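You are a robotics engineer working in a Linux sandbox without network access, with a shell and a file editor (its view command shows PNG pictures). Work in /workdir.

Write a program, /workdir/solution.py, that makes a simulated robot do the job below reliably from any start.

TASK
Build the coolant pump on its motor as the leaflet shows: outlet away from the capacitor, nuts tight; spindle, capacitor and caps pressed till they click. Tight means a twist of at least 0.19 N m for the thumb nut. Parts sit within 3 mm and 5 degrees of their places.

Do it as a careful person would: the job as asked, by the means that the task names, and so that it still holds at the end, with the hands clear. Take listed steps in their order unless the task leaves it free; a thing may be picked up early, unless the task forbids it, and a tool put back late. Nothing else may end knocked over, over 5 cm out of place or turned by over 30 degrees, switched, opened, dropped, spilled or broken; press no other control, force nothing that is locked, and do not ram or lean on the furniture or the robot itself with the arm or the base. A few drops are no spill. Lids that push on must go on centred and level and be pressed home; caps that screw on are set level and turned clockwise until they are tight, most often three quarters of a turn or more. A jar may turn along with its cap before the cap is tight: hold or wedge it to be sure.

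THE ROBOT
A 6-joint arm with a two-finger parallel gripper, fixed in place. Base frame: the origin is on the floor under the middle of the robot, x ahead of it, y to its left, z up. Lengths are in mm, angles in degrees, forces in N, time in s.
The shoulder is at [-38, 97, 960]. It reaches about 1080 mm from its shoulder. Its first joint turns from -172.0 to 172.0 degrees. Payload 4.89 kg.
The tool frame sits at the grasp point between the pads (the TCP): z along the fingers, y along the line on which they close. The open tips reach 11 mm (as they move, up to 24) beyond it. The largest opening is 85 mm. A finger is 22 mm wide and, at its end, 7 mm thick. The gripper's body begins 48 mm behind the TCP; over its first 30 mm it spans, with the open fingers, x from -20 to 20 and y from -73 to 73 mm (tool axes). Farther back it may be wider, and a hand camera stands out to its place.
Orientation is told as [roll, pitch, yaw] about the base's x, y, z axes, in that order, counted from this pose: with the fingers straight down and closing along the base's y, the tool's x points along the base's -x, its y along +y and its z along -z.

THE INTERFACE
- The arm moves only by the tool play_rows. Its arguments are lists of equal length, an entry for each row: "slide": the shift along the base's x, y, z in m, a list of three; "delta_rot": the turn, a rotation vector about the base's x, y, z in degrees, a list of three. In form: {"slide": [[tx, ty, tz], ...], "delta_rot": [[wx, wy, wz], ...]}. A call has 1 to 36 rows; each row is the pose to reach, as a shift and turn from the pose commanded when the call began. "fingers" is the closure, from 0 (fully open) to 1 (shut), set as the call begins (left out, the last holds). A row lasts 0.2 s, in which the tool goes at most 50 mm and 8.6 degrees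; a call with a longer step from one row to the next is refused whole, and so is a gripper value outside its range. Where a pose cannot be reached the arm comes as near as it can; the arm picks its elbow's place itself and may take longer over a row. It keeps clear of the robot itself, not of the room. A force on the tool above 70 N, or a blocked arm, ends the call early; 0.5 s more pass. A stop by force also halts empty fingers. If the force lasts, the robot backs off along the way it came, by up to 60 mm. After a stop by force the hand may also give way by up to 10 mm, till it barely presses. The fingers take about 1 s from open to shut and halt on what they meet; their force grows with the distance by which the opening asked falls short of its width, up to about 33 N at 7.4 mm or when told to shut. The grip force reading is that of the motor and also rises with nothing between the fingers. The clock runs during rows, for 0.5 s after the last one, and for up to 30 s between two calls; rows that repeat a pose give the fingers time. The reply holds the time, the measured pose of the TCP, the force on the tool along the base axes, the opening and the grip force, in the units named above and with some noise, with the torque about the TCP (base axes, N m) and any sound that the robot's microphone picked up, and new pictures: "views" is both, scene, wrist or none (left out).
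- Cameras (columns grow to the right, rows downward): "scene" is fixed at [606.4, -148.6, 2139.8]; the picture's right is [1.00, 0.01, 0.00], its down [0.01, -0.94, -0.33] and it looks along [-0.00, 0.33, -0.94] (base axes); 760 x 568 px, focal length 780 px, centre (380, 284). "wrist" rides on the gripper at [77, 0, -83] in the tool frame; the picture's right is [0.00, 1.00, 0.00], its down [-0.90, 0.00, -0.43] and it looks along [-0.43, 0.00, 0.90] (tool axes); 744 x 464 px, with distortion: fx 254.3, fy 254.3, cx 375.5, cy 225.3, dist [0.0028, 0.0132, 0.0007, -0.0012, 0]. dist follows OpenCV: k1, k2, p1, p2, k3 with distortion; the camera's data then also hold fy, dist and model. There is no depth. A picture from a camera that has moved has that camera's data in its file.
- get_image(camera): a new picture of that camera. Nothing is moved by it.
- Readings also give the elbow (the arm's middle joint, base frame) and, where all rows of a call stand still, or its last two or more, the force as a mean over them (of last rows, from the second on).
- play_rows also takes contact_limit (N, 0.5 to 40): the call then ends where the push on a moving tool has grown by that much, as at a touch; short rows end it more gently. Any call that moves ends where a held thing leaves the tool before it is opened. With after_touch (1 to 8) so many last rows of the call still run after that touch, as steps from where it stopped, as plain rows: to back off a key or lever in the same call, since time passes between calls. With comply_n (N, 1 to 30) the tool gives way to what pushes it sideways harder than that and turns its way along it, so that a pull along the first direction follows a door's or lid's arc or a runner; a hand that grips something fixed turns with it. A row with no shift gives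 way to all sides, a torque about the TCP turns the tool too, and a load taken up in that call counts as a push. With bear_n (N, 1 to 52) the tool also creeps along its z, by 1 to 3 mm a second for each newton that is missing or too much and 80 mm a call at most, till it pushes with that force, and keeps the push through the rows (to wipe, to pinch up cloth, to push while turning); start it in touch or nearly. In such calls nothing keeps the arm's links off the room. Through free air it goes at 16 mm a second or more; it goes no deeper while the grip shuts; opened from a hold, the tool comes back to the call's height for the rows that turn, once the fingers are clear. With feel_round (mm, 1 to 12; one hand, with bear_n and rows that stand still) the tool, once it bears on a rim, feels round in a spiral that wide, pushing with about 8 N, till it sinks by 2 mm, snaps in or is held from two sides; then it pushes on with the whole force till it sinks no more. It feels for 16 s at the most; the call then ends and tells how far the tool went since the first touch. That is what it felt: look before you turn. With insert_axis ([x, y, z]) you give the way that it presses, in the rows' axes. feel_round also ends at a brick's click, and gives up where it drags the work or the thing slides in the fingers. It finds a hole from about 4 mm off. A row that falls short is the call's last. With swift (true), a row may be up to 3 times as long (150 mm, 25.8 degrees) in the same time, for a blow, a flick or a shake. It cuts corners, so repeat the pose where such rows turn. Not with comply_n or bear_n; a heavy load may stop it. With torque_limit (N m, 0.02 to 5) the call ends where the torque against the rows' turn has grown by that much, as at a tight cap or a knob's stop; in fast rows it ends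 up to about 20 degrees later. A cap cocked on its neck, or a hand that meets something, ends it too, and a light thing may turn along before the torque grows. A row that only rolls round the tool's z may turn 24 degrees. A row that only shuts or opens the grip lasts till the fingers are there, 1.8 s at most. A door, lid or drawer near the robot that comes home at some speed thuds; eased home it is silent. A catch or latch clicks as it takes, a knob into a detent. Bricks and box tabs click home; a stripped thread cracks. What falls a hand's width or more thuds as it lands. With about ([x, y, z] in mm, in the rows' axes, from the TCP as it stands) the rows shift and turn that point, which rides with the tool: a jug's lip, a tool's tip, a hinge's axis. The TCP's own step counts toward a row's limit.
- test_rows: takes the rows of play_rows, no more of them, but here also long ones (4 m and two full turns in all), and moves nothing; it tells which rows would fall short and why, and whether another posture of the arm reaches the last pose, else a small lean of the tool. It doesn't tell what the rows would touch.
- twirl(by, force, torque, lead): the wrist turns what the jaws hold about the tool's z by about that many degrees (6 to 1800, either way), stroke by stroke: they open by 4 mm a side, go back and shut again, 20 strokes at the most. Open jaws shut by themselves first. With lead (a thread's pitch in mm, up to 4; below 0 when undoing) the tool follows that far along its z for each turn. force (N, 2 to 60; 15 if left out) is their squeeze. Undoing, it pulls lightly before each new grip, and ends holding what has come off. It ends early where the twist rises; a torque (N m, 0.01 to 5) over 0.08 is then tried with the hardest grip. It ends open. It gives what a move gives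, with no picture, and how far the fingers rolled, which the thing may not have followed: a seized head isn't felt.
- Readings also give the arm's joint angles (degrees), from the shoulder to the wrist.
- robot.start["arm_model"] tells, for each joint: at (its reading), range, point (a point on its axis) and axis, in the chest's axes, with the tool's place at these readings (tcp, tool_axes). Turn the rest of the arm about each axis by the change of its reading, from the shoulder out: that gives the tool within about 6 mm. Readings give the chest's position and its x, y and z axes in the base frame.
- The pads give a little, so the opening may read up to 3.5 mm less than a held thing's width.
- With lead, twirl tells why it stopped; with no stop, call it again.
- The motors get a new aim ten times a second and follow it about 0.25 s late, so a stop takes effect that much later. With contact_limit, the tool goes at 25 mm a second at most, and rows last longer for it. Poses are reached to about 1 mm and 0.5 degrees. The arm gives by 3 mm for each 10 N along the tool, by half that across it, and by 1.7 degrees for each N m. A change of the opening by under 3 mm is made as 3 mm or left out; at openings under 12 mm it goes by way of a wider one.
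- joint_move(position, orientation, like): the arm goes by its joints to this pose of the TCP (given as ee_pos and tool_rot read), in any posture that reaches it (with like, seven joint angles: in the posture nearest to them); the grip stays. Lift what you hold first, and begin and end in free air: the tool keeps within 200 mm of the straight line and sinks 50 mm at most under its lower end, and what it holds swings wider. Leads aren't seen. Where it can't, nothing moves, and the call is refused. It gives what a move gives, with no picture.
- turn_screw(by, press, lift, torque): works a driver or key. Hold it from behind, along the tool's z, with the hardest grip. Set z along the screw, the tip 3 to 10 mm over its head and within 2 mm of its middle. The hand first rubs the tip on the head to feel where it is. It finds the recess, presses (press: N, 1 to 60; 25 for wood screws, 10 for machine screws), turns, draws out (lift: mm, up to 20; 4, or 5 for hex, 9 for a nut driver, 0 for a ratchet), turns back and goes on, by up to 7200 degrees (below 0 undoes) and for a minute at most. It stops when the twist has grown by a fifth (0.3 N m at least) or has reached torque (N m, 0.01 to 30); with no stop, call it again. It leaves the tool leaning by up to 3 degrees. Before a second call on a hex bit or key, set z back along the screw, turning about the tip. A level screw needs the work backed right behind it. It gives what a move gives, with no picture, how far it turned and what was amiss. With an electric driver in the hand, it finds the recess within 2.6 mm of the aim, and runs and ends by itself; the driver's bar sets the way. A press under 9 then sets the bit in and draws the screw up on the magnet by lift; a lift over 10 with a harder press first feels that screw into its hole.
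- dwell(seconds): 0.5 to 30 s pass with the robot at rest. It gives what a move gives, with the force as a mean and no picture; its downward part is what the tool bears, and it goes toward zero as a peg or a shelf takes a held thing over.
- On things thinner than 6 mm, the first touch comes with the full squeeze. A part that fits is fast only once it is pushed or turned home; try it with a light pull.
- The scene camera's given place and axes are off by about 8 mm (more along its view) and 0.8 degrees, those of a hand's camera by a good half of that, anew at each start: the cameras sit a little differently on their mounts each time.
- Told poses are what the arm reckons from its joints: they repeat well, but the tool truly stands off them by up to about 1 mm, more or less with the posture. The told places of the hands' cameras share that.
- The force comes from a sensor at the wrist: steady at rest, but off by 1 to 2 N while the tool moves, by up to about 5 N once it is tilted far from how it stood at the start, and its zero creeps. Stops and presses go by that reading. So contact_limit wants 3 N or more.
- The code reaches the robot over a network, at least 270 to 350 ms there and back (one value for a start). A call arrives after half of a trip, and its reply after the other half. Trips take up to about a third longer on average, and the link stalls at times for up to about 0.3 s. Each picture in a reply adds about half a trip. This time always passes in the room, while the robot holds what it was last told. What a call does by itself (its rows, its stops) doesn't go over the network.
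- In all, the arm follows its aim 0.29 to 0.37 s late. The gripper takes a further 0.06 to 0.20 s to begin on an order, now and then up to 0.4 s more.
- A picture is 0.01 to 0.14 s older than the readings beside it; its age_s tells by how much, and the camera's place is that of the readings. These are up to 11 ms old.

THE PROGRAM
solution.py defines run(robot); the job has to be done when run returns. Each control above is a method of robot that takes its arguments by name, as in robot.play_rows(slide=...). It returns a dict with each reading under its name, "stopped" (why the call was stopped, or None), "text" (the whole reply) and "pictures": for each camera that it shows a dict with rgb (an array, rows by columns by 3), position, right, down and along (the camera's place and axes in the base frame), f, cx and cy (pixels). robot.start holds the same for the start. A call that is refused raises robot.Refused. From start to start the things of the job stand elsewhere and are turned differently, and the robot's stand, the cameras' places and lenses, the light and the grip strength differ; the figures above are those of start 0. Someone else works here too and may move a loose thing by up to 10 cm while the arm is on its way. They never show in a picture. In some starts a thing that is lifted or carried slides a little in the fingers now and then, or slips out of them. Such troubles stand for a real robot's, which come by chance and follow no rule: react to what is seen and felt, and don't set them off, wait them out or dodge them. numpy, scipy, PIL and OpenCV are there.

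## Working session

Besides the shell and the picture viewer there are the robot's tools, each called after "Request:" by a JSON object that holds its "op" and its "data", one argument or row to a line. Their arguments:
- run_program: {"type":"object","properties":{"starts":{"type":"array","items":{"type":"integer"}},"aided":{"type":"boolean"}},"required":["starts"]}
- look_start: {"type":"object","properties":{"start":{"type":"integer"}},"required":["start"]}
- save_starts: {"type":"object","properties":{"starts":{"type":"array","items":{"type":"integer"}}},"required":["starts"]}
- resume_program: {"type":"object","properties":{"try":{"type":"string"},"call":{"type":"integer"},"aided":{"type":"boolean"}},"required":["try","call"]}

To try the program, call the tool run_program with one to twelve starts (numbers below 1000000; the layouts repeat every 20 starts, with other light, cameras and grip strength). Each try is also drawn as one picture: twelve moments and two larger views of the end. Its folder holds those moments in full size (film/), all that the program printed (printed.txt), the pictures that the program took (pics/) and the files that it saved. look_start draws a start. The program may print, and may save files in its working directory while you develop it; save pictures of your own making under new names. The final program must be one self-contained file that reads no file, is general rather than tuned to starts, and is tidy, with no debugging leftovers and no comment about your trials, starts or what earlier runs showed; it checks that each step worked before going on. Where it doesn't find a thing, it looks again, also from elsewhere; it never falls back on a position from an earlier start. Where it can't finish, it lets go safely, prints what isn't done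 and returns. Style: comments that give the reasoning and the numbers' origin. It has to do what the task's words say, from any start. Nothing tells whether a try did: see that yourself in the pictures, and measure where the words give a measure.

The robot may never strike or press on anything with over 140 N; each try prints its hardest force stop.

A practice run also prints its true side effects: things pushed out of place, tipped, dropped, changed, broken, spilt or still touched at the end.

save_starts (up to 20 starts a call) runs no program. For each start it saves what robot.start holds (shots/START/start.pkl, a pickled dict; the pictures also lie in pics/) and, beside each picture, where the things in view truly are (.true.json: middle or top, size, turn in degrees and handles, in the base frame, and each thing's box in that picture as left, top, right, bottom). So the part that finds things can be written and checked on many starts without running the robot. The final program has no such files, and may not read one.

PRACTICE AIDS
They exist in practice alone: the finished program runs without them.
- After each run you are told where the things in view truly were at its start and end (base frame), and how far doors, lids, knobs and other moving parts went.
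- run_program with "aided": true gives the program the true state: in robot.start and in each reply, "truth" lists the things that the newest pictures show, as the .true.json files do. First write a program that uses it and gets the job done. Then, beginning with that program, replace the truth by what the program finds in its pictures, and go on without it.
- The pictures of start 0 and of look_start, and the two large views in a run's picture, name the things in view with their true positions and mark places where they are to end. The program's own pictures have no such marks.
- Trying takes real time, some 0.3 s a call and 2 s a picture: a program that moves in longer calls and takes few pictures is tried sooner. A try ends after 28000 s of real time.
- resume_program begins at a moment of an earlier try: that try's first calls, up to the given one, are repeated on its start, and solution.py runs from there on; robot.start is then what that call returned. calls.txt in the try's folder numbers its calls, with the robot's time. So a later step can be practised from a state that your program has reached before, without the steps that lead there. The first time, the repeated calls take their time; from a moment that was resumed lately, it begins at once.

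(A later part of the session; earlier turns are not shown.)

```bash
cd /workdir && ls && wc -l src/*.py
```

```text
__pycache__
all_truth.txt
build.py
core.py
dev
pics
runs
shots
solution.py
src
start0
t0.py
t1.py
v
    10 src/a_head.py
   194 src/b_geom.py
   130 src/c_shapes.py
   303 src/d_vision.py
   322 src/e_bench.py
   208 src/f_arm.py
   191 src/g_scout.py
   251 src/h_handler.py
   314 src/i_job.py
  1923 total
```

```bash
cd /workdir && cat src/a_head.py src/b_geom.py src/c_shapes.py
```

```text
import contextlib
import functools
import itertools

import cv2
import numpy as np
from scipy import ndimage
from scipy.spatial.transform import Rotation


# ---------------------------------------------------------------------------
# Poses (4 x 4 matrices, mm) and solids
# ---------------------------------------------------------------------------

X, Y, Z = np.eye(3)


def unit(v):
    v = np.asarray(v, float)
    return v / np.maximum(np.linalg.norm(v, axis=-1, keepdims=True), 1e-12)


def norm(v):
    return float(np.linalg.norm(v))


def pose(rotation, place):
    T = np.eye(4)
    T[:3, :3], T[:3, 3] = rotation, place
    return T


def shift(x=0.0, y=0.0, z=0.0):
    return pose(np.eye(3), (x, y, z))


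def turn(vector):
    """Turn about the origin by a rotation vector in degrees."""
    return pose(cv2.Rodrigues(np.radians(np.array(vector, float)))[0], 0)


def inverse(T):
    return pose(T[:3, :3].T, -T[:3, :3].T @ T[:3, 3])


def apply(T, points):
    return np.asarray(points, float) @ T[:3, :3].T + T[:3, 3]


def turn_between(A, B):
    """Rotation vector (degrees, outer frame) that turns pose A into pose B."""
    return Rotation.from_matrix(B[:3, :3] @ A[:3, :3].T).as_rotvec(degrees=True)


def angle(a, b):
    return float(np.degrees(np.arccos(np.clip(unit(a) @ unit(b), -1, 1))))


def heading(v):
    return float(np.degrees(np.arctan2(v[1], v[0])))


def level(degrees):
    """The level unit vector of that heading."""
    return np.array([np.cos(np.radians(degrees)), np.sin(np.radians(degrees)), 0.0])


def wrap(degrees):
    return (degrees + 180.0) % 360.0 - 180.0


def lean(T):
    """Angle between a part's axis and the vertical."""
    return angle(T[:3, 2], Z)


def swing(a, b):
    """The shortest turn that takes direction a to direction b."""
    return turn(unit(np.cross(a, b)) * angle(a, b))


def along(axis, place):
    """A pose at that place whose z is the given axis."""
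    z = unit(axis)
    x = unit(np.cross(Y if abs(z[1]) < 0.9 else X, z))
    return pose(np.c_[x, np.cross(z, x), z], place)


def moved(T, vector):
    return shift(*vector) @ T


def blend(A, B, k):
    """The pose at fraction k of the straight way from A to B."""
    return pose(turn(k * turn_between(A, B))[:3, :3] @ A[:3, :3], A[:3, 3] + k * (B[:3, 3] - A[:3, 3]))


def steps_between(A, B, mm, degrees):
    """Poses on the straight way from A to B, no more than that far apart."""
    count = int(np.ceil(max(norm((B - A)[:3, 3]) / mm, norm(turn_between(A, B)) / degrees, 1)))
    return [blend(A, B, k / count) for k in range(1, count)] + [B]


class Ring:
    """A cylinder along z, hollow if it has a bore. drawn says which of its edges show in a picture:
    T and B the outer rim at top and bottom, t and b the bore's, S the sides."""

    def __init__(self, radius, z0, z1, bore=0.0, at=(0.0, 0.0), drawn="TBSt"):
        self.radius, self.z0, self.z1, self.bore, self.drawn = radius, z0, z1, bore, drawn
        self.at = np.array(at, float)

    def shifted(self, x, y, z):
        return Ring(self.radius, self.z0 + z, self.z1 + z, self.bore, self.at + (x, y), self.drawn)

    def distance(self, P):
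        r = np.hypot(P[:, 0] - self.at[0], P[:, 1] - self.at[1])
        dr = np.maximum(r - self.radius, self.bore - r) if self.bore else r - self.radius
        dz = np.maximum(self.z0 - P[:, 2], P[:, 2] - self.z1)
        return np.hypot(np.maximum(dr, 0), np.maximum(dz, 0)) + np.minimum(np.maximum(dr, dz), 0)

    def hides(self, P, eye, skin=0.15):
        """Which lines from the points to the eye pass through it? The skin spares its own edges."""
        d, o = eye - P, P[:, :2] - self.at
        dz = np.where(np.abs(d[:, 2]) < 1e-9, 1e-9, d[:, 2])
        ta, tb = (self.z0 + skin - P[:, 2]) / dz, (self.z1 - skin - P[:, 2]) / dz
        t0, t1 = np.maximum(np.minimum(ta, tb), 0), np.minimum(np.maximum(ta, tb), 1)
        a, b, c = (d[:, :2] ** 2).sum(1) + 1e-9, (o * d[:, :2]).sum(1), (o ** 2).sum(1)
        nearest, first, last = (a * t * t + 2 * b * t + c for t in (np.clip(-b / a, t0, t1), t0, t1))
        inside = np.maximum(first, last) < (self.bore + skin) ** 2
        return (t0 < t1) & (nearest < (self.radius - skin) ** 2) & ~inside

    def circle(self, radius, z, count):
        a = (np.arange(count) + 0.5) * 2 * np.pi / count
        c, s = np.cos(a), np.sin(a)
        return np.c_[self.at[0] + radius * c, self.at[1] + radius * s, np.full(count, z)], np.c_[-s, c, 0 * a]

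    def edges(self, eye, pitch):
        """Points on its edges as seen from the eye, with their tangents."""
        rims = {"T": (self.radius, self.z1), "B": (self.radius, self.z0),
                "t": (self.bore, self.z1), "b": (self.bore, self.z0)}
        out = [self.circle(r, z, max(12, int(2 * np.pi * r / pitch)))
               for key, (r, z) in rims.items() if key in self.drawn and r]
        e = eye[:2] - self.at
        if "S" in self.drawn and norm(e) > self.radius * 1.2:
            count = max(1, int((self.z1 - self.z0) / pitch))
            z = self.z0 + (np.arange(count) + 0.5) / count * (self.z1 - self.z0)
            for side in (-1, 1):
                a = np.arctan2(e[1], e[0]) + side * np.arccos(self.radius / norm(e))
                xy = self.at + self.radius * np.array([np.cos(a), np.sin(a)])
                out.append((np.c_[np.tile(xy, (count, 1)), z], np.tile(Z, (count, 1))))
        return out

    def corners(self):
        return np.vstack([self.circle(self.radius, z, 20)[0] for z in (self.z0, self.z1)])


class Box:
    """A box along the axes. If drawn, the four edges of its top show in a picture."""

    def __init__(self, low, high, drawn=False):
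        self.low, self.high, self.drawn = np.minimum(low, high) * 1.0, np.maximum(low, high) * 1.0, drawn

    def shifted(self, x, y, z):
        return Box(self.low + (x, y, z), self.high + (x, y, z), self.drawn)

    def distance(self, P):
        d = np.maximum(self.low - P, P - self.high)
        return np.linalg.norm(np.maximum(d, 0), axis=1) + np.minimum(d.max(1), 0)

    def hides(self, P, eye, skin=0.15):
        d = eye - P
        d = np.where(np.abs(d) < 1e-9, 1e-9, d)
        ta, tb = (self.low + skin - P) / d, (self.high - skin - P) / d
        return np.maximum(np.minimum(ta, tb).max(1), 0) < np.minimum(np.maximum(ta, tb).min(1), 1)

    def edges(self, eye, pitch):
        top = self.corners()[[1, 3, 7, 5]]
        out = []
        for a, b in zip(top, np.roll(top, 1, 0)) if self.drawn else ():
            count = max(1, int(norm(b - a) / pitch / 2))
            out.append((a + np.outer((np.arange(count) + 0.5) / count, b - a), np.tile(unit(b - a), (count, 1))))
        return out

    def corners(self):
        return np.array(list(itertools.product(*zip(self.low, self.high))))

    def skin(self, pitch):
        """Points all over its faces."""
        axes = [np.linspace(a, b, int(np.ceil((b - a) / pitch)) + 1) for a, b in zip(self.low, self.high)]
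        P = np.stack(np.meshgrid(*axes), -1).reshape(-1, 3)
        return P[self.distance(P) > -1e-6]


def distance_to(solids, T, P):
    """Distance of each point from the solids, which stand at pose T."""
    local = apply(inverse(T), P)
    return np.min([s.distance(local) for s in solids], 0)


def hidden_by(solids, T, P, eye):
    local, eye = apply(inverse(T), P), apply(inverse(T), eye)
    return np.any([s.hides(local, eye) for s in solids], 0)


# ---------------------------------------------------------------------------
# The shapes of things, measured from close pictures (mm; origin at the middle of the foot, z up)
# ---------------------------------------------------------------------------

BENCH = 740.0        # nominal height of the bench; the motor's pictures refine it
BOARD = 10.0         # thickness of the two parts boards
FLANGE = 104.0       # the motor's flange, over the bench
STUD_TOP = 153.0
STUDS = [(35.36 * a, 35.36 * b) for a, b in ((1, 1), (-1, -1), (1, -1), (-1, 1))]   # crosswise, on a 100 mm circle
SOCKET_X = -90.0     # the capacitor's socket, from the motor's axis; the outlet is to point the other way
SOCKET_TOP = 94.0
OUTLET_X = 70.0      # the casing's outlet, from its axis
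LUG_TOP = 40.0
PORT_TOP = 73.0


MAT, GREY, DARK, YELLOW, RED = range(5)      # classes of colour


class Shape:
    """A kind of thing. A part is taken by the width grip, between the two heights of one of its bands; from straight
    above, the fingertips go down to the height tips. A ring that is pinched by its wall has that wall at offset."""

    def __init__(self, name, solids, colour=None, grip=0.0, bands=(), tips=0.0, offset=0.0, is_round=True):
        self.name, self.solids, self.colour, self.is_round = name, solids, colour, is_round
        self.grip, self.bands, self.tips, self.offset = grip, bands, tips, offset
        self.hull = np.vstack([s.corners() for s in solids])
        self.height = self.hull[:, 2].max()
        self.middle = np.array([0, 0, self.height / 2])
        self.radius = np.linalg.norm(self.hull - self.middle, axis=1).max()
        self.pitch = float(np.clip(self.radius / 14, 1.0, 6.0))      # spacing of the points along its edges


CAN = Shape("magnet can", [Ring(17.7, 0, 30, 16, drawn="BS"), Ring(16, 0, 2, drawn=""), Ring(29, 30, 36, 15.9),
                           Ring(25.2, 36, 39.8, 22.1, drawn="Tt"), Ring(9.2, 2, 7.5, 4.8, drawn="Tt")],
            YELLOW, grip=58, bands=[(30, 36)], tips=31.0)
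SPINDLE = Shape("spindle", [Ring(3, 0, 6, drawn=""), Ring(5.5, 6, 9, drawn="T"), Ring(3, 9, 56.5, drawn="TS")],
                GREY, grip=6, bands=[(46, 56)], tips=42.0)
WASHER = Shape("thrust washer", [Ring(9, 0, 3, 3.8)], RED, grip=18, bands=[(0, 3)], tips=-0.5)
IMPELLER = Shape("impeller", [Ring(14.5, 0, 27, 3, drawn="BSb"), Ring(21.1, 27, 29, 3, drawn="B"),
                              Ring(8.6, 29, 36.3, 3, drawn="Tt")], GREY, grip=42, bands=[(27, 33)], tips=26.5)
SEAL = Shape("seal", [Ring(29, 1.2, 2.3, 25.4, drawn="Tt")], RED, grip=5.6, bands=[(0, 3.5)], tips=-1.5, offset=26.3)
OUTLET = [Box((36, -8, 12), (OUTLET_X, 8, 28)), Ring(10.3, 12.5, PORT_TOP, at=(OUTLET_X, 0))]
CASING = Shape("casing", [Ring(37, 0, 38), Ring(10.3, 38, PORT_TOP, drawn="TS")] + OUTLET
               + [Ring(9.4, 0, LUG_TOP, 3.35, at) for at in STUDS],
               DARK, grip=20.6, bands=[(52, 73)], tips=46.0, is_round=False)
NUT = Shape("thumb nut", [Ring(12.5, 5.3, 15, 2.85), Ring(6.7, 0, 5.3, 2.85, drawn="BSb")],
            YELLOW, grip=25, bands=[(5.3, 15)], tips=6.0)
CAP = Shape("port cap", [Ring(14, 0, 13.5, 11, drawn="BSb"), Ring(14, 13.5, 15.7, drawn="TS")],
            YELLOW, grip=28, bands=[(0, 15.7)], tips=3.0)
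# The black band lies nearer to the capacitor's top, as the leaflet draws it.
CAPACITOR = Shape("capacitor", [Ring(12.4, 0.6, 28.3, drawn="BS"), Ring(12.4, 28.3, 40, drawn="TBS"),
                                Ring(12.4, 40, 57.2, drawn="TS")], GREY, grip=25, tips=36.0,
                  bands=[(32, 52), (18, 38), (3, 20)])

MOTOR = Shape("motor", [Ring(60, 94, FLANGE, 20.2, drawn="TBt"), Ring(41, 8, 93.5, 18.8, drawn="t"),
                        Box((-105, -74.7, 0), (75, 74.7, 8), True), Box((-110, -22, 40), (-40, 22, 76.2), True),
                        Ring(17, 76.2, SOCKET_TOP, 14, (SOCKET_X, 0), "Tt")]
              + [Ring(2.8, FLANGE, STUD_TOP, at=at, drawn="S") for at in STUDS], is_round=False)

# The board with the small parts: two cups, the seal's bridge, a pin and three posts.
WASHER_POSTS, SPINDLE_POST, SEAL_BRIDGE = [(60, -75), (0, -75)], (60, -15), (-45, 60)
KIT_BOARD = Shape("parts board", [Box((-100, -110, 0), (100, 110, BOARD), True), Ring(22, BOARD, 42, 18.5, (50, 60)),
                                  Ring(16.5, BOARD, 20, 13.3, (-65, -50)), Ring(2.5, BOARD, 20, at=(-5, -10), drawn=""),
                                  Box((-82, 52, BOARD), (-8, 68, 20), True), Ring(11.5, 20, 24, at=SEAL_BRIDGE, drawn="T")]
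                  + [Ring(6.5, BOARD, 19.5, at=at, drawn="") for at in WASHER_POSTS + [SPINDLE_POST]], is_round=False)
STOCK = ([(WASHER, (*at, 19.7)) for at in WASHER_POSTS]
         + [(SPINDLE, (*SPINDLE_POST, 13.8)), (SEAL, (*SEAL_BRIDGE, 20))])
BARE_BOARD = Shape("second board", [Box((-110, -120, 0), (110, 120, BOARD), True)]
                   + [Ring(3, BOARD, 17, at=at, drawn="") for at in ((-75, -85), (-20, -85), (-75, -30), (-20, -30))],
                   is_round=False)
# The leaflet is an A3 sheet that leans back by 28 degrees; steps of 30 mm stand for the slope.
LEAFLET = Shape("leaflet", [Box((-225, z * np.tan(np.radians(28)), z), (225, 195, z + 30)) for z in range(0, 270, 30)]
                + [Box((-212, -0.5, -1), (212, 0.5, 0.5), True)],
                is_round=False)


PALM = Box((-20, -73, -110), (20, 73, -48))


def fingertip(width):
    """How far the tips reach beyond the TCP: the fingers swing on 57.5 mm links, from 11 mm when open to 24."""
    return 11.0 + np.sqrt(57.5 ** 2 - (width / 2 - 5.5) ** 2) - 44.0


def fingers(width):
    """Pad, back and knuckle of both fingers, in the tool frame."""
    tip, w = fingertip(width), width / 2
    return [box for s in (-1, 1) for box in (Box((-11, s * w, tip - 38), (11, s * (w + 7.5), tip)),
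                                             Box((-8, s * w, tip - 38), (8, s * (w + 14), tip - 7)),
                                             Box((-19, s * w, tip - 64), (19, s * (w + 34), tip - 37)))]


@functools.lru_cache(maxsize=None)
def hand_points(width):
    """Points over the hand, and the room to leave round each: none at the pads, more on the rougher outline."""
    side = 64 + width / 8
    body = [Box((-20, -side, -110), (20, side, -48)),
            Box((62, -16, -135), (99, 16, -76)),          # the camera with its bracket
            Box((-57, -19, -125), (-30, 19, -88))]        # the box across from it
    boxes = zip(fingers(width) + body, (3.5, 6, 7) * 2 + (8,) * 3, (0, 1, 3) * 2 + (4,) * 3)
    points = [(box.skin(pitch), room) for box, pitch, room in boxes]
    return np.vstack([p for p, _ in points]), np.concatenate([np.full(len(p), room) for p, room in points])


class Thing:
    """A shape at a pose. doubt (mm) is how far off that pose may be, and is kept clear round it."""

    def __init__(self, shape, T, doubt=0.0):
        self.shape, self.pose, self.doubt = shape, T, doubt
        self.share = self.evidence = 0.0        # how well it fitted the pictures
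        self.stock = None                       # its entry in STOCK, if it stands there

    @property
    def middle(self):
        return apply(self.pose, self.shape.middle)

    def distance(self, P):
        return distance_to(self.shape.solids, self.pose, P) - self.doubt

    def hides(self, P, eye):
        return hidden_by(self.shape.solids, self.pose, P, eye)

    def may_hide(self, centre, radius, eye):
        """A quick test by bounding balls: can it be in the way to anything in that ball?"""
        way = eye - centre
        nearest = centre + way * np.clip((self.middle - centre) @ way / (way @ way), 0, 1)
        return norm(nearest - self.middle) < self.shape.radius + radius
```

```bash
cd /workdir && cat src/d_vision.py
```

```text
# ---------------------------------------------------------------------------
# Pictures and the fitting of shapes to them
# ---------------------------------------------------------------------------

# The wrist camera's nominal pose in the tool frame (x right, y down, z along its view).
NOMINAL_MOUNT = shift(77, 0, -83) @ turn(-25.5 * Y) @ turn(90 * Z)
MAT_COLOUR = np.array([83.5, 100.0, 75.5])      # the bench's mat, when the boards look neutral grey
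PLAIN_EDGE = 0.12                               # change of brightness per pixel at which an edge counts half


class Lens:
    """The wrist camera. Its mount is some 5 mm off the told one, so all views share one that is refined."""

    def __init__(self, picture):
        self.matrix = np.array([[picture["f"], 0, picture["cx"] - 0.5],
                                [0, picture.get("fy", picture["f"]), picture["cy"] - 0.5], [0, 0, 1]])
        self.size = picture["rgb"].shape[1::-1]
        self.straight = cv2.initUndistortRectifyMap(self.matrix, np.array(picture.get("dist", np.zeros(5)), float),
                                                    None, self.matrix, self.size, cv2.CV_32FC1)
        self.frame = grown(cv2.remap(np.ones(self.size[::-1], np.uint8), *self.straight, cv2.INTER_NEAREST), -4)
        self.mount = NOMINAL_MOUNT.copy()
        self.gains = np.ones(3, np.float32)

    def balance(self, views):
        """Take the colour cast out by the green mat, which is the commonest greenish colour."""
        rgb = np.vstack([view.image[::4, ::4].reshape(-1, 3) for view in views]) + 2
        green = np.log(rgb[:, 1] ** 2 / (rgb[:, 0] * rgb[:, 2]))
        counts, bins = np.histogram(green, np.arange(0.18, 1.0, 0.02))
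        commonest = bins[np.argmax(ndimage.gaussian_filter1d(counts * 1.0, 2))] + 0.01
        self.gains = (MAT_COLOUR / np.median(rgb[np.abs(green - commonest) < 0.06], 0)).astype(np.float32)


def sample(image, pixels):
    """The image's values at an (n, m, 2) array of pixels."""
    pixels = np.asarray(pixels, np.float32)
    return cv2.remap(image, pixels[..., 0], pixels[..., 1], cv2.INTER_LINEAR, borderMode=cv2.BORDER_REPLICATE)


def grown(mask, pixels):
    """The mask widened by so many pixels, or narrowed if that is below 0."""
    disc = cv2.getStructuringElement(cv2.MORPH_ELLIPSE, (2 * abs(pixels) + 1,) * 2)
    return (cv2.dilate if pixels > 0 else cv2.erode)(mask.astype(np.uint8), disc, borderValue=0) > 0


def filled(size, pixels):
    """The mask of the pixels' convex hull."""
    mask = np.zeros(size, np.uint8)
    if len(pixels):
        cv2.fillConvexPoly(mask, cv2.convexHull(np.clip(pixels, -3e4, 3e4).round().astype(np.int32)), 1)
    return mask > 0


def oriented_edges(image):
    """For eight directions, how near each pixel is to a plain edge across that direction (0 to 1)."""
    gx, gy = (cv2.Sobel(image, -1, *order, scale=1 / 8) for order in ((1, 0), (0, 1)))
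    xx, xy, yy = (cv2.transform(product, np.ones((1, 3))) for product in (gx * gx, gx * gy, gy * gy))
    square = xx + yy + 1e-6
    contrast = square / (cv2.transform(image, np.ones((1, 3)) / 3) + 25) ** 2
    strength = contrast / (contrast + PLAIN_EDGE ** 2)
    maps = []
    for a in np.arange(8) * np.pi / 8:
        c, s = float(np.cos(a)), float(np.sin(a))
        across = xx * c * c + 2 * xy * c * s + yy * s * s
        before, after = (cv2.warpAffine(across, np.array([[1, 0, k * c], [0, 1, k * s]]), across.shape[::-1])
                         for k in (-1, 1))
        ridge = strength * np.square(np.square(across / square)) * (across >= np.maximum(before, after))
        maps.append(cv2.GaussianBlur(cv2.dilate(ridge, np.ones((3, 3))), (0, 0), 0.9))
    return np.minimum(np.array(maps) * 1.1, 1)


def direction_bins(normals):
    return np.rint(np.arctan2(normals[:, 1], normals[:, 0]) / np.pi * 8).astype(int) % 8


class View:
    """One wrist picture, freed of its distortion, with the pose of the tool that took it."""

    def __init__(self, reply, lens):
        picture = reply["pictures"]["wrist"]
        self.lens, self.hand = lens, fingers(float(reply["gripper_width"])) + [PALM]
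        self.held = None        # the part in the hand, where it hides things
        # The picture's axes are told more finely than tool_rot is.
        axes = Rotation.from_matrix(np.c_[picture["right"], picture["down"], picture["along"]]).as_matrix()
        self.tool = pose(axes @ NOMINAL_MOUNT[:3, :3].T, reply["ee_pos"])
        smooth = cv2.GaussianBlur(picture["rgb"].astype(np.float32), (0, 0), 0.7)
        self.image = cv2.remap(smooth, *lens.straight, cv2.INTER_CUBIC, borderMode=cv2.BORDER_REPLICATE).clip(0, 255)

    @property
    def camera(self):
        return self.tool @ self.lens.mount

    @property
    def eye(self):
        return self.camera[:3, 3]

    def project(self, P):
        P = apply(inverse(self.camera), P) @ self.lens.matrix.T
        return P[..., :2] / np.maximum(P[..., 2:], 1.0)

    def shows(self, P):
        """Which points lie in the picture and not behind the hand?"""
        u, v = self.project(P).clip(0, np.array(self.lens.size) - 1).astype(int).T
        shown = self.lens.frame[v, u] & ~hidden_by(self.hand, self.tool, P, self.eye)
        return shown & ~self.held.hides(P, self.eye) if self.held else shown

    def outline(self, solids, T):
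        """The pixels that the solids cover."""
        mask = np.zeros(self.lens.frame.shape, bool)
        for solid in solids:
            P = apply(T, solid.corners())
            if apply(inverse(self.camera), P)[:, 2].max() > 0:
                mask |= filled(mask.shape, self.project(P))
        return mask

    def free(self, others=()):
        """The pixels in which neither the hand nor one of the other things is seen."""
        mask = self.lens.frame & ~grown(self.outline(self.hand, self.tool), 12)
        for other in [*others, *filter(None, [self.held])]:
            mask &= ~grown(self.outline(other.shape.solids, other.pose), 3)
        return mask

    def edge_maps(self):
        return (oriented_edges(self.image) * 255).astype(np.uint8)

    def colours(self):
        """The class of each pixel. As logarithms, red over green and green over blue are -0.16 and 0.25 on the mat,
        0 and 0 on grey, 0.2 and 0.4 or more on brass and yellow, 0.5 or more and 0.15 to 0.6 on the red parts. The 12
        that is added keeps the grain of black things from counting as colour."""
        rgb = cv2.GaussianBlur(self.image, (0, 0), 0.8) * self.lens.gains
        r, g, b = np.moveaxis(np.log(rgb + 12), 2, 0)
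        classes = np.where(rgb[..., 1] < 50, DARK, GREY).astype(np.uint8)
        classes[(r - g < -0.07) & (g - b > 0.11) & (rgb[..., 1] > 28)] = MAT
        classes[(r - b > 0.27) & (r - g > 0.03) & (rgb[..., 0] > 35)] = YELLOW
        classes[(r - g > np.clip(1.3 * (g - b), 0.27, 0.42)) & (rgb[..., 0] > 24)] = RED
        return classes


class Plan:
    """A square of the bench seen from above, in cells; its rows run along y."""

    def __init__(self, centre, half, cell):
        self.cell, self.count = cell, 2 * int(np.ceil(half / cell)) + 1
        self.corner = np.array(centre[:2], float) - cell * (self.count // 2)
        self.xy = self.corner + cell * np.moveaxis(np.mgrid[:self.count, :self.count][::-1], 0, 2)

    def lay(self, view, image, z):
        """A picture of that view, laid on the level plane at that height."""
        plane = np.array([[self.cell, 0, self.corner[0]], [0, self.cell, self.corner[1]], [0, 0, z], [0, 0, 1]])
        homography = view.lens.matrix @ inverse(view.camera)[:3] @ plane
        return cv2.warpPerspective(image.astype(np.float32), homography, (self.count,) * 2,
                                   flags=cv2.INTER_LINEAR | cv2.WARP_INVERSE_MAP)

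    def weight(self, view, mask, z):
        """How much the view tells of each cell: nothing off the mask or lower than 30 degrees over the plane."""
        steep = (view.eye[2] - z) / np.hypot(np.linalg.norm(self.xy - view.eye[:2], axis=2), view.eye[2] - z)
        ahead = (self.xy - view.eye[:2]) @ view.camera[:2, 2] + (z - view.eye[2]) * view.camera[2, 2] > 0
        return ((self.lay(view, mask, z) > 0.99) * ahead * (steep > 0.5) * steep ** 3).astype(np.float32)


def visible_edges(solids, T, view, pitch, others=()):
    """Points on the edges of the solids that the view shows (their own frame), and the normals in the picture."""
    eye = apply(inverse(T), view.eye)
    pieces = [piece for s in solids for piece in s.edges(eye, pitch)]
    P, tangent = np.vstack([p for p, _ in pieces]), np.vstack([t for _, t in pieces])
    world = apply(T, P)
    keep = view.shows(world) & ~hidden_by(solids, T, world, view.eye)
    for other in others:
        if other.may_hide(T[:3, 3], np.linalg.norm(P, axis=1).max(), view.eye):
            keep &= ~other.hides(world, view.eye)
    P, tangent = P[keep], tangent[keep]
    way = unit(view.project(apply(T, P + 0.1 * tangent)) - view.project(apply(T, P)))
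    return P, way[:, ::-1] * (1, -1)


def find_edges(view, pixels, normals, reach):
    """Along each normal, the offset of the likeliest edge within reach (pixels) and its strength (0 to 1)."""
    steps = np.arange(-np.ceil(reach * 2) - 2, np.ceil(reach * 2) + 3) * 0.5
    line = pixels[:, None] + steps[None, :, None] * normals[:, None]
    aside = (normals[:, ::-1] * (1, -1))[:, None]
    colour = sum(sample(view.image, line + k * aside) for k in (-1, 0, 1)) / 3
    slope = np.linalg.norm(colour[:, 2:] - colour[:, :-2], axis=2)
    # Contrast counts against brightness, so that edges on black parts count too; it saturates at a plain edge.
    contrast = slope[:, 1:-1] / (colour[:, 2:-2].mean(2) + 25)
    peak = (slope[:, 1:-1] >= slope[:, :-2]) & (slope[:, 1:-1] > slope[:, 2:])
    strength = peak * contrast ** 2 / (contrast ** 2 + PLAIN_EDGE ** 2)
    best = np.argmax(strength * np.exp(-0.5 * (steps[2:-2] / (0.7 * reach)) ** 2), axis=1)
    rows = np.arange(len(best))
    before, at, after = (slope[rows, best + k] for k in (0, 1, 2))
    fine = np.clip(0.5 * (before - after) / np.minimum(before - 2 * at + after, -1e-6), -0.5, 0.5)
    return steps[best + 2] + 0.5 * fine, strength[rows, best]


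def match(shape, T, views, others=()):
    """How well the shape's edges lie on edges of the pictures: the share that does, and the evidence (mm of edge
    found, less 0.4 of all that should show), which also tells a richer true pose from a plainer false one."""
    found = []
    for view in views:
        P, normals = visible_edges(shape.solids, T, view, shape.pitch, others)
        if len(P):
            offset, strength = find_edges(view, view.project(apply(T, P)), normals, 1.5)
            found.append(strength * np.exp(-0.5 * (offset / 0.8) ** 2))
    if sum(map(len, found)) < 8:
        return 0.0, -np.inf
    found = np.concatenate(found)
    return float(found.mean()), float((found - 0.4).sum() * shape.pitch)


def refine(shape, T, views, spread, reaches=(4, 3, 2, 1.5, 1.5), frame=np.eye(3), others=(), calibrate=False):
    """Draw the shape's edges onto those of the pictures. spread tells how far the pose may be off: three shifts (mm)
    and three turns (degrees) along the axes of frame. With calibrate, the camera's mount is fitted as well."""
    spread = np.r_[np.maximum(spread, 1e-3), (5, 5, 5, 1, 1, 1) if calibrate else ()]
    total = np.zeros(len(spread))
    for reach in reaches:
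        middle = apply(T, shape.middle)
        rows, offsets, strengths = [np.zeros((0, len(spread)))], [[]], [[]]
        for view in views:
            P, normals = visible_edges(shape.solids, T, view, shape.pitch, others)
            if not len(P):
                continue
            world = apply(T, P)
            pixels = view.project(world)
            offset, strength = find_edges(view, pixels, normals, reach)
            # Pixels along the normal for each mm that a point moves.
            gain = np.stack([((view.project(world + 0.01 * a) - pixels) * normals).sum(1) * 100 for a in (X, Y, Z)], 1)
            row = [gain @ frame, np.radians(np.cross(world - middle, gain)) @ frame]
            if calibrate:
                axes = view.camera[:3, :3]
                row += [-gain @ axes, -np.radians(np.cross(world - view.eye, gain)) @ axes]
            rows.append(np.hstack(row))
            offsets.append(offset)
            strengths.append(strength)
        J, offset, strength = np.vstack(rows), np.concatenate(offsets), np.concatenate(strengths)
        step = np.zeros(len(spread))
        for _ in range(3):
            weight = strength / (1 + ((offset - J @ step) / (0.35 * reach)) ** 2)
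            step = np.linalg.solve(J.T @ (J * weight[:, None]) + np.diag(spread ** -2),
                                   J.T @ (weight * offset) - total * spread ** -2)
        total += step
        T = shift(*(middle + frame @ step[:3])) @ turn(frame @ step[3:6]) @ shift(*-middle) @ T
        if calibrate:
            views[0].lens.mount = views[0].lens.mount @ shift(*step[6:9]) @ turn(step[9:])
    return T


def search(shape, poses, shifts, views, others=()):
    """For each pose, the shift at which its edges fit best. Gives (evidence, pose) pairs, the best first."""
    results = []
    for T in poses:
        middle, score = apply(T, shape.middle), np.zeros(len(shifts))
        for view in views:
            P, normals = visible_edges(shape.solids, T, view, 2 * shape.pitch, others)
            maps = view.edge_maps
            # Small shifts move the whole outline alike.
            slid = (view.project(middle + shifts) - view.project(middle))[:, None] + view.project(apply(T, P))
            u, v = (np.clip(np.rint(slid[..., k]).astype(int), 0, maps.shape[2 - k] - 1) for k in (0, 1))
            score += maps[direction_bins(normals), v, u].sum(1) / 255 - 0.3 * len(P)
        results.append((score.max(), moved(T, shifts[score.argmax()])))
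    return sorted(results, key=lambda r: -r[0])


def sweep(shape, views, masks, centre, half, yaws):
    """Look for a large thing that stands on the bench anywhere in a square. Its level rims are sought among the
    edges of the pictures, laid on the planes of those rims. Gives (evidence, pose) for each yaw, the best first."""
    cell = 4.0
    pieces = [piece for solid in shape.solids for piece in solid.edges(1e5 * Z, 4.0)]
    P, tangent = np.vstack([p for p, _ in pieces]), np.vstack([t for _, t in pieces])
    keep = (tangent[:, 2] == 0) & ~hidden_by(shape.solids, np.eye(4), P, 1e5 * Z)
    P, tangent = P[keep], tangent[keep]
    border = int(np.linalg.norm(P[:, :2], axis=1).max() / cell) + 2
    plan = Plan(centre, half + border * cell, cell)
    planes = {}
    for z in [z for z in set(P[:, 2]) if np.mean(P[:, 2] == z) > 0.08]:
        edges, weights = 0, 0.05
        for view, mask in zip(views, masks):
            weight = plan.weight(view, mask, BENCH + z)
            if weight.any():
                smooth = cv2.GaussianBlur(view.image, (0, 0), 400 / (view.eye[2] - BENCH - z))
                edges = edges + (oriented_edges(plan.lay(view, smooth, BENCH + z)) - 0.3) * weight
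                weights = weights + weight
        planes[z] = edges / weights + np.zeros((8, plan.count, plan.count), np.float32)
    results, inner = [], plan.count - 2 * border
    for yaw in yaws:
        R, score = turn(yaw * Z), np.zeros((inner, inner), np.float32)
        cells = np.rint(apply(R, P)[:, :2] / cell).astype(int) + border
        for (i, j), z, k in zip(cells, P[:, 2], direction_bins(np.cross(apply(R, tangent), Z))):
            if z in planes:
                score += planes[z][k, j:j + inner, i:i + inner]
        j, i = np.unravel_index(score.argmax(), score.shape)
        results.append((score[j, i], shift(*plan.xy[j + border, i + border], BENCH) @ R))
    return sorted(results, key=lambda r: -r[0])


def grid(*ranges):
    """All combinations of the given x, y and z values."""
    return np.array(list(itertools.product(*ranges)), float)


def span(half, step):
    return np.arange(-np.ceil(half / step), np.ceil(half / step) + 1) * step
```

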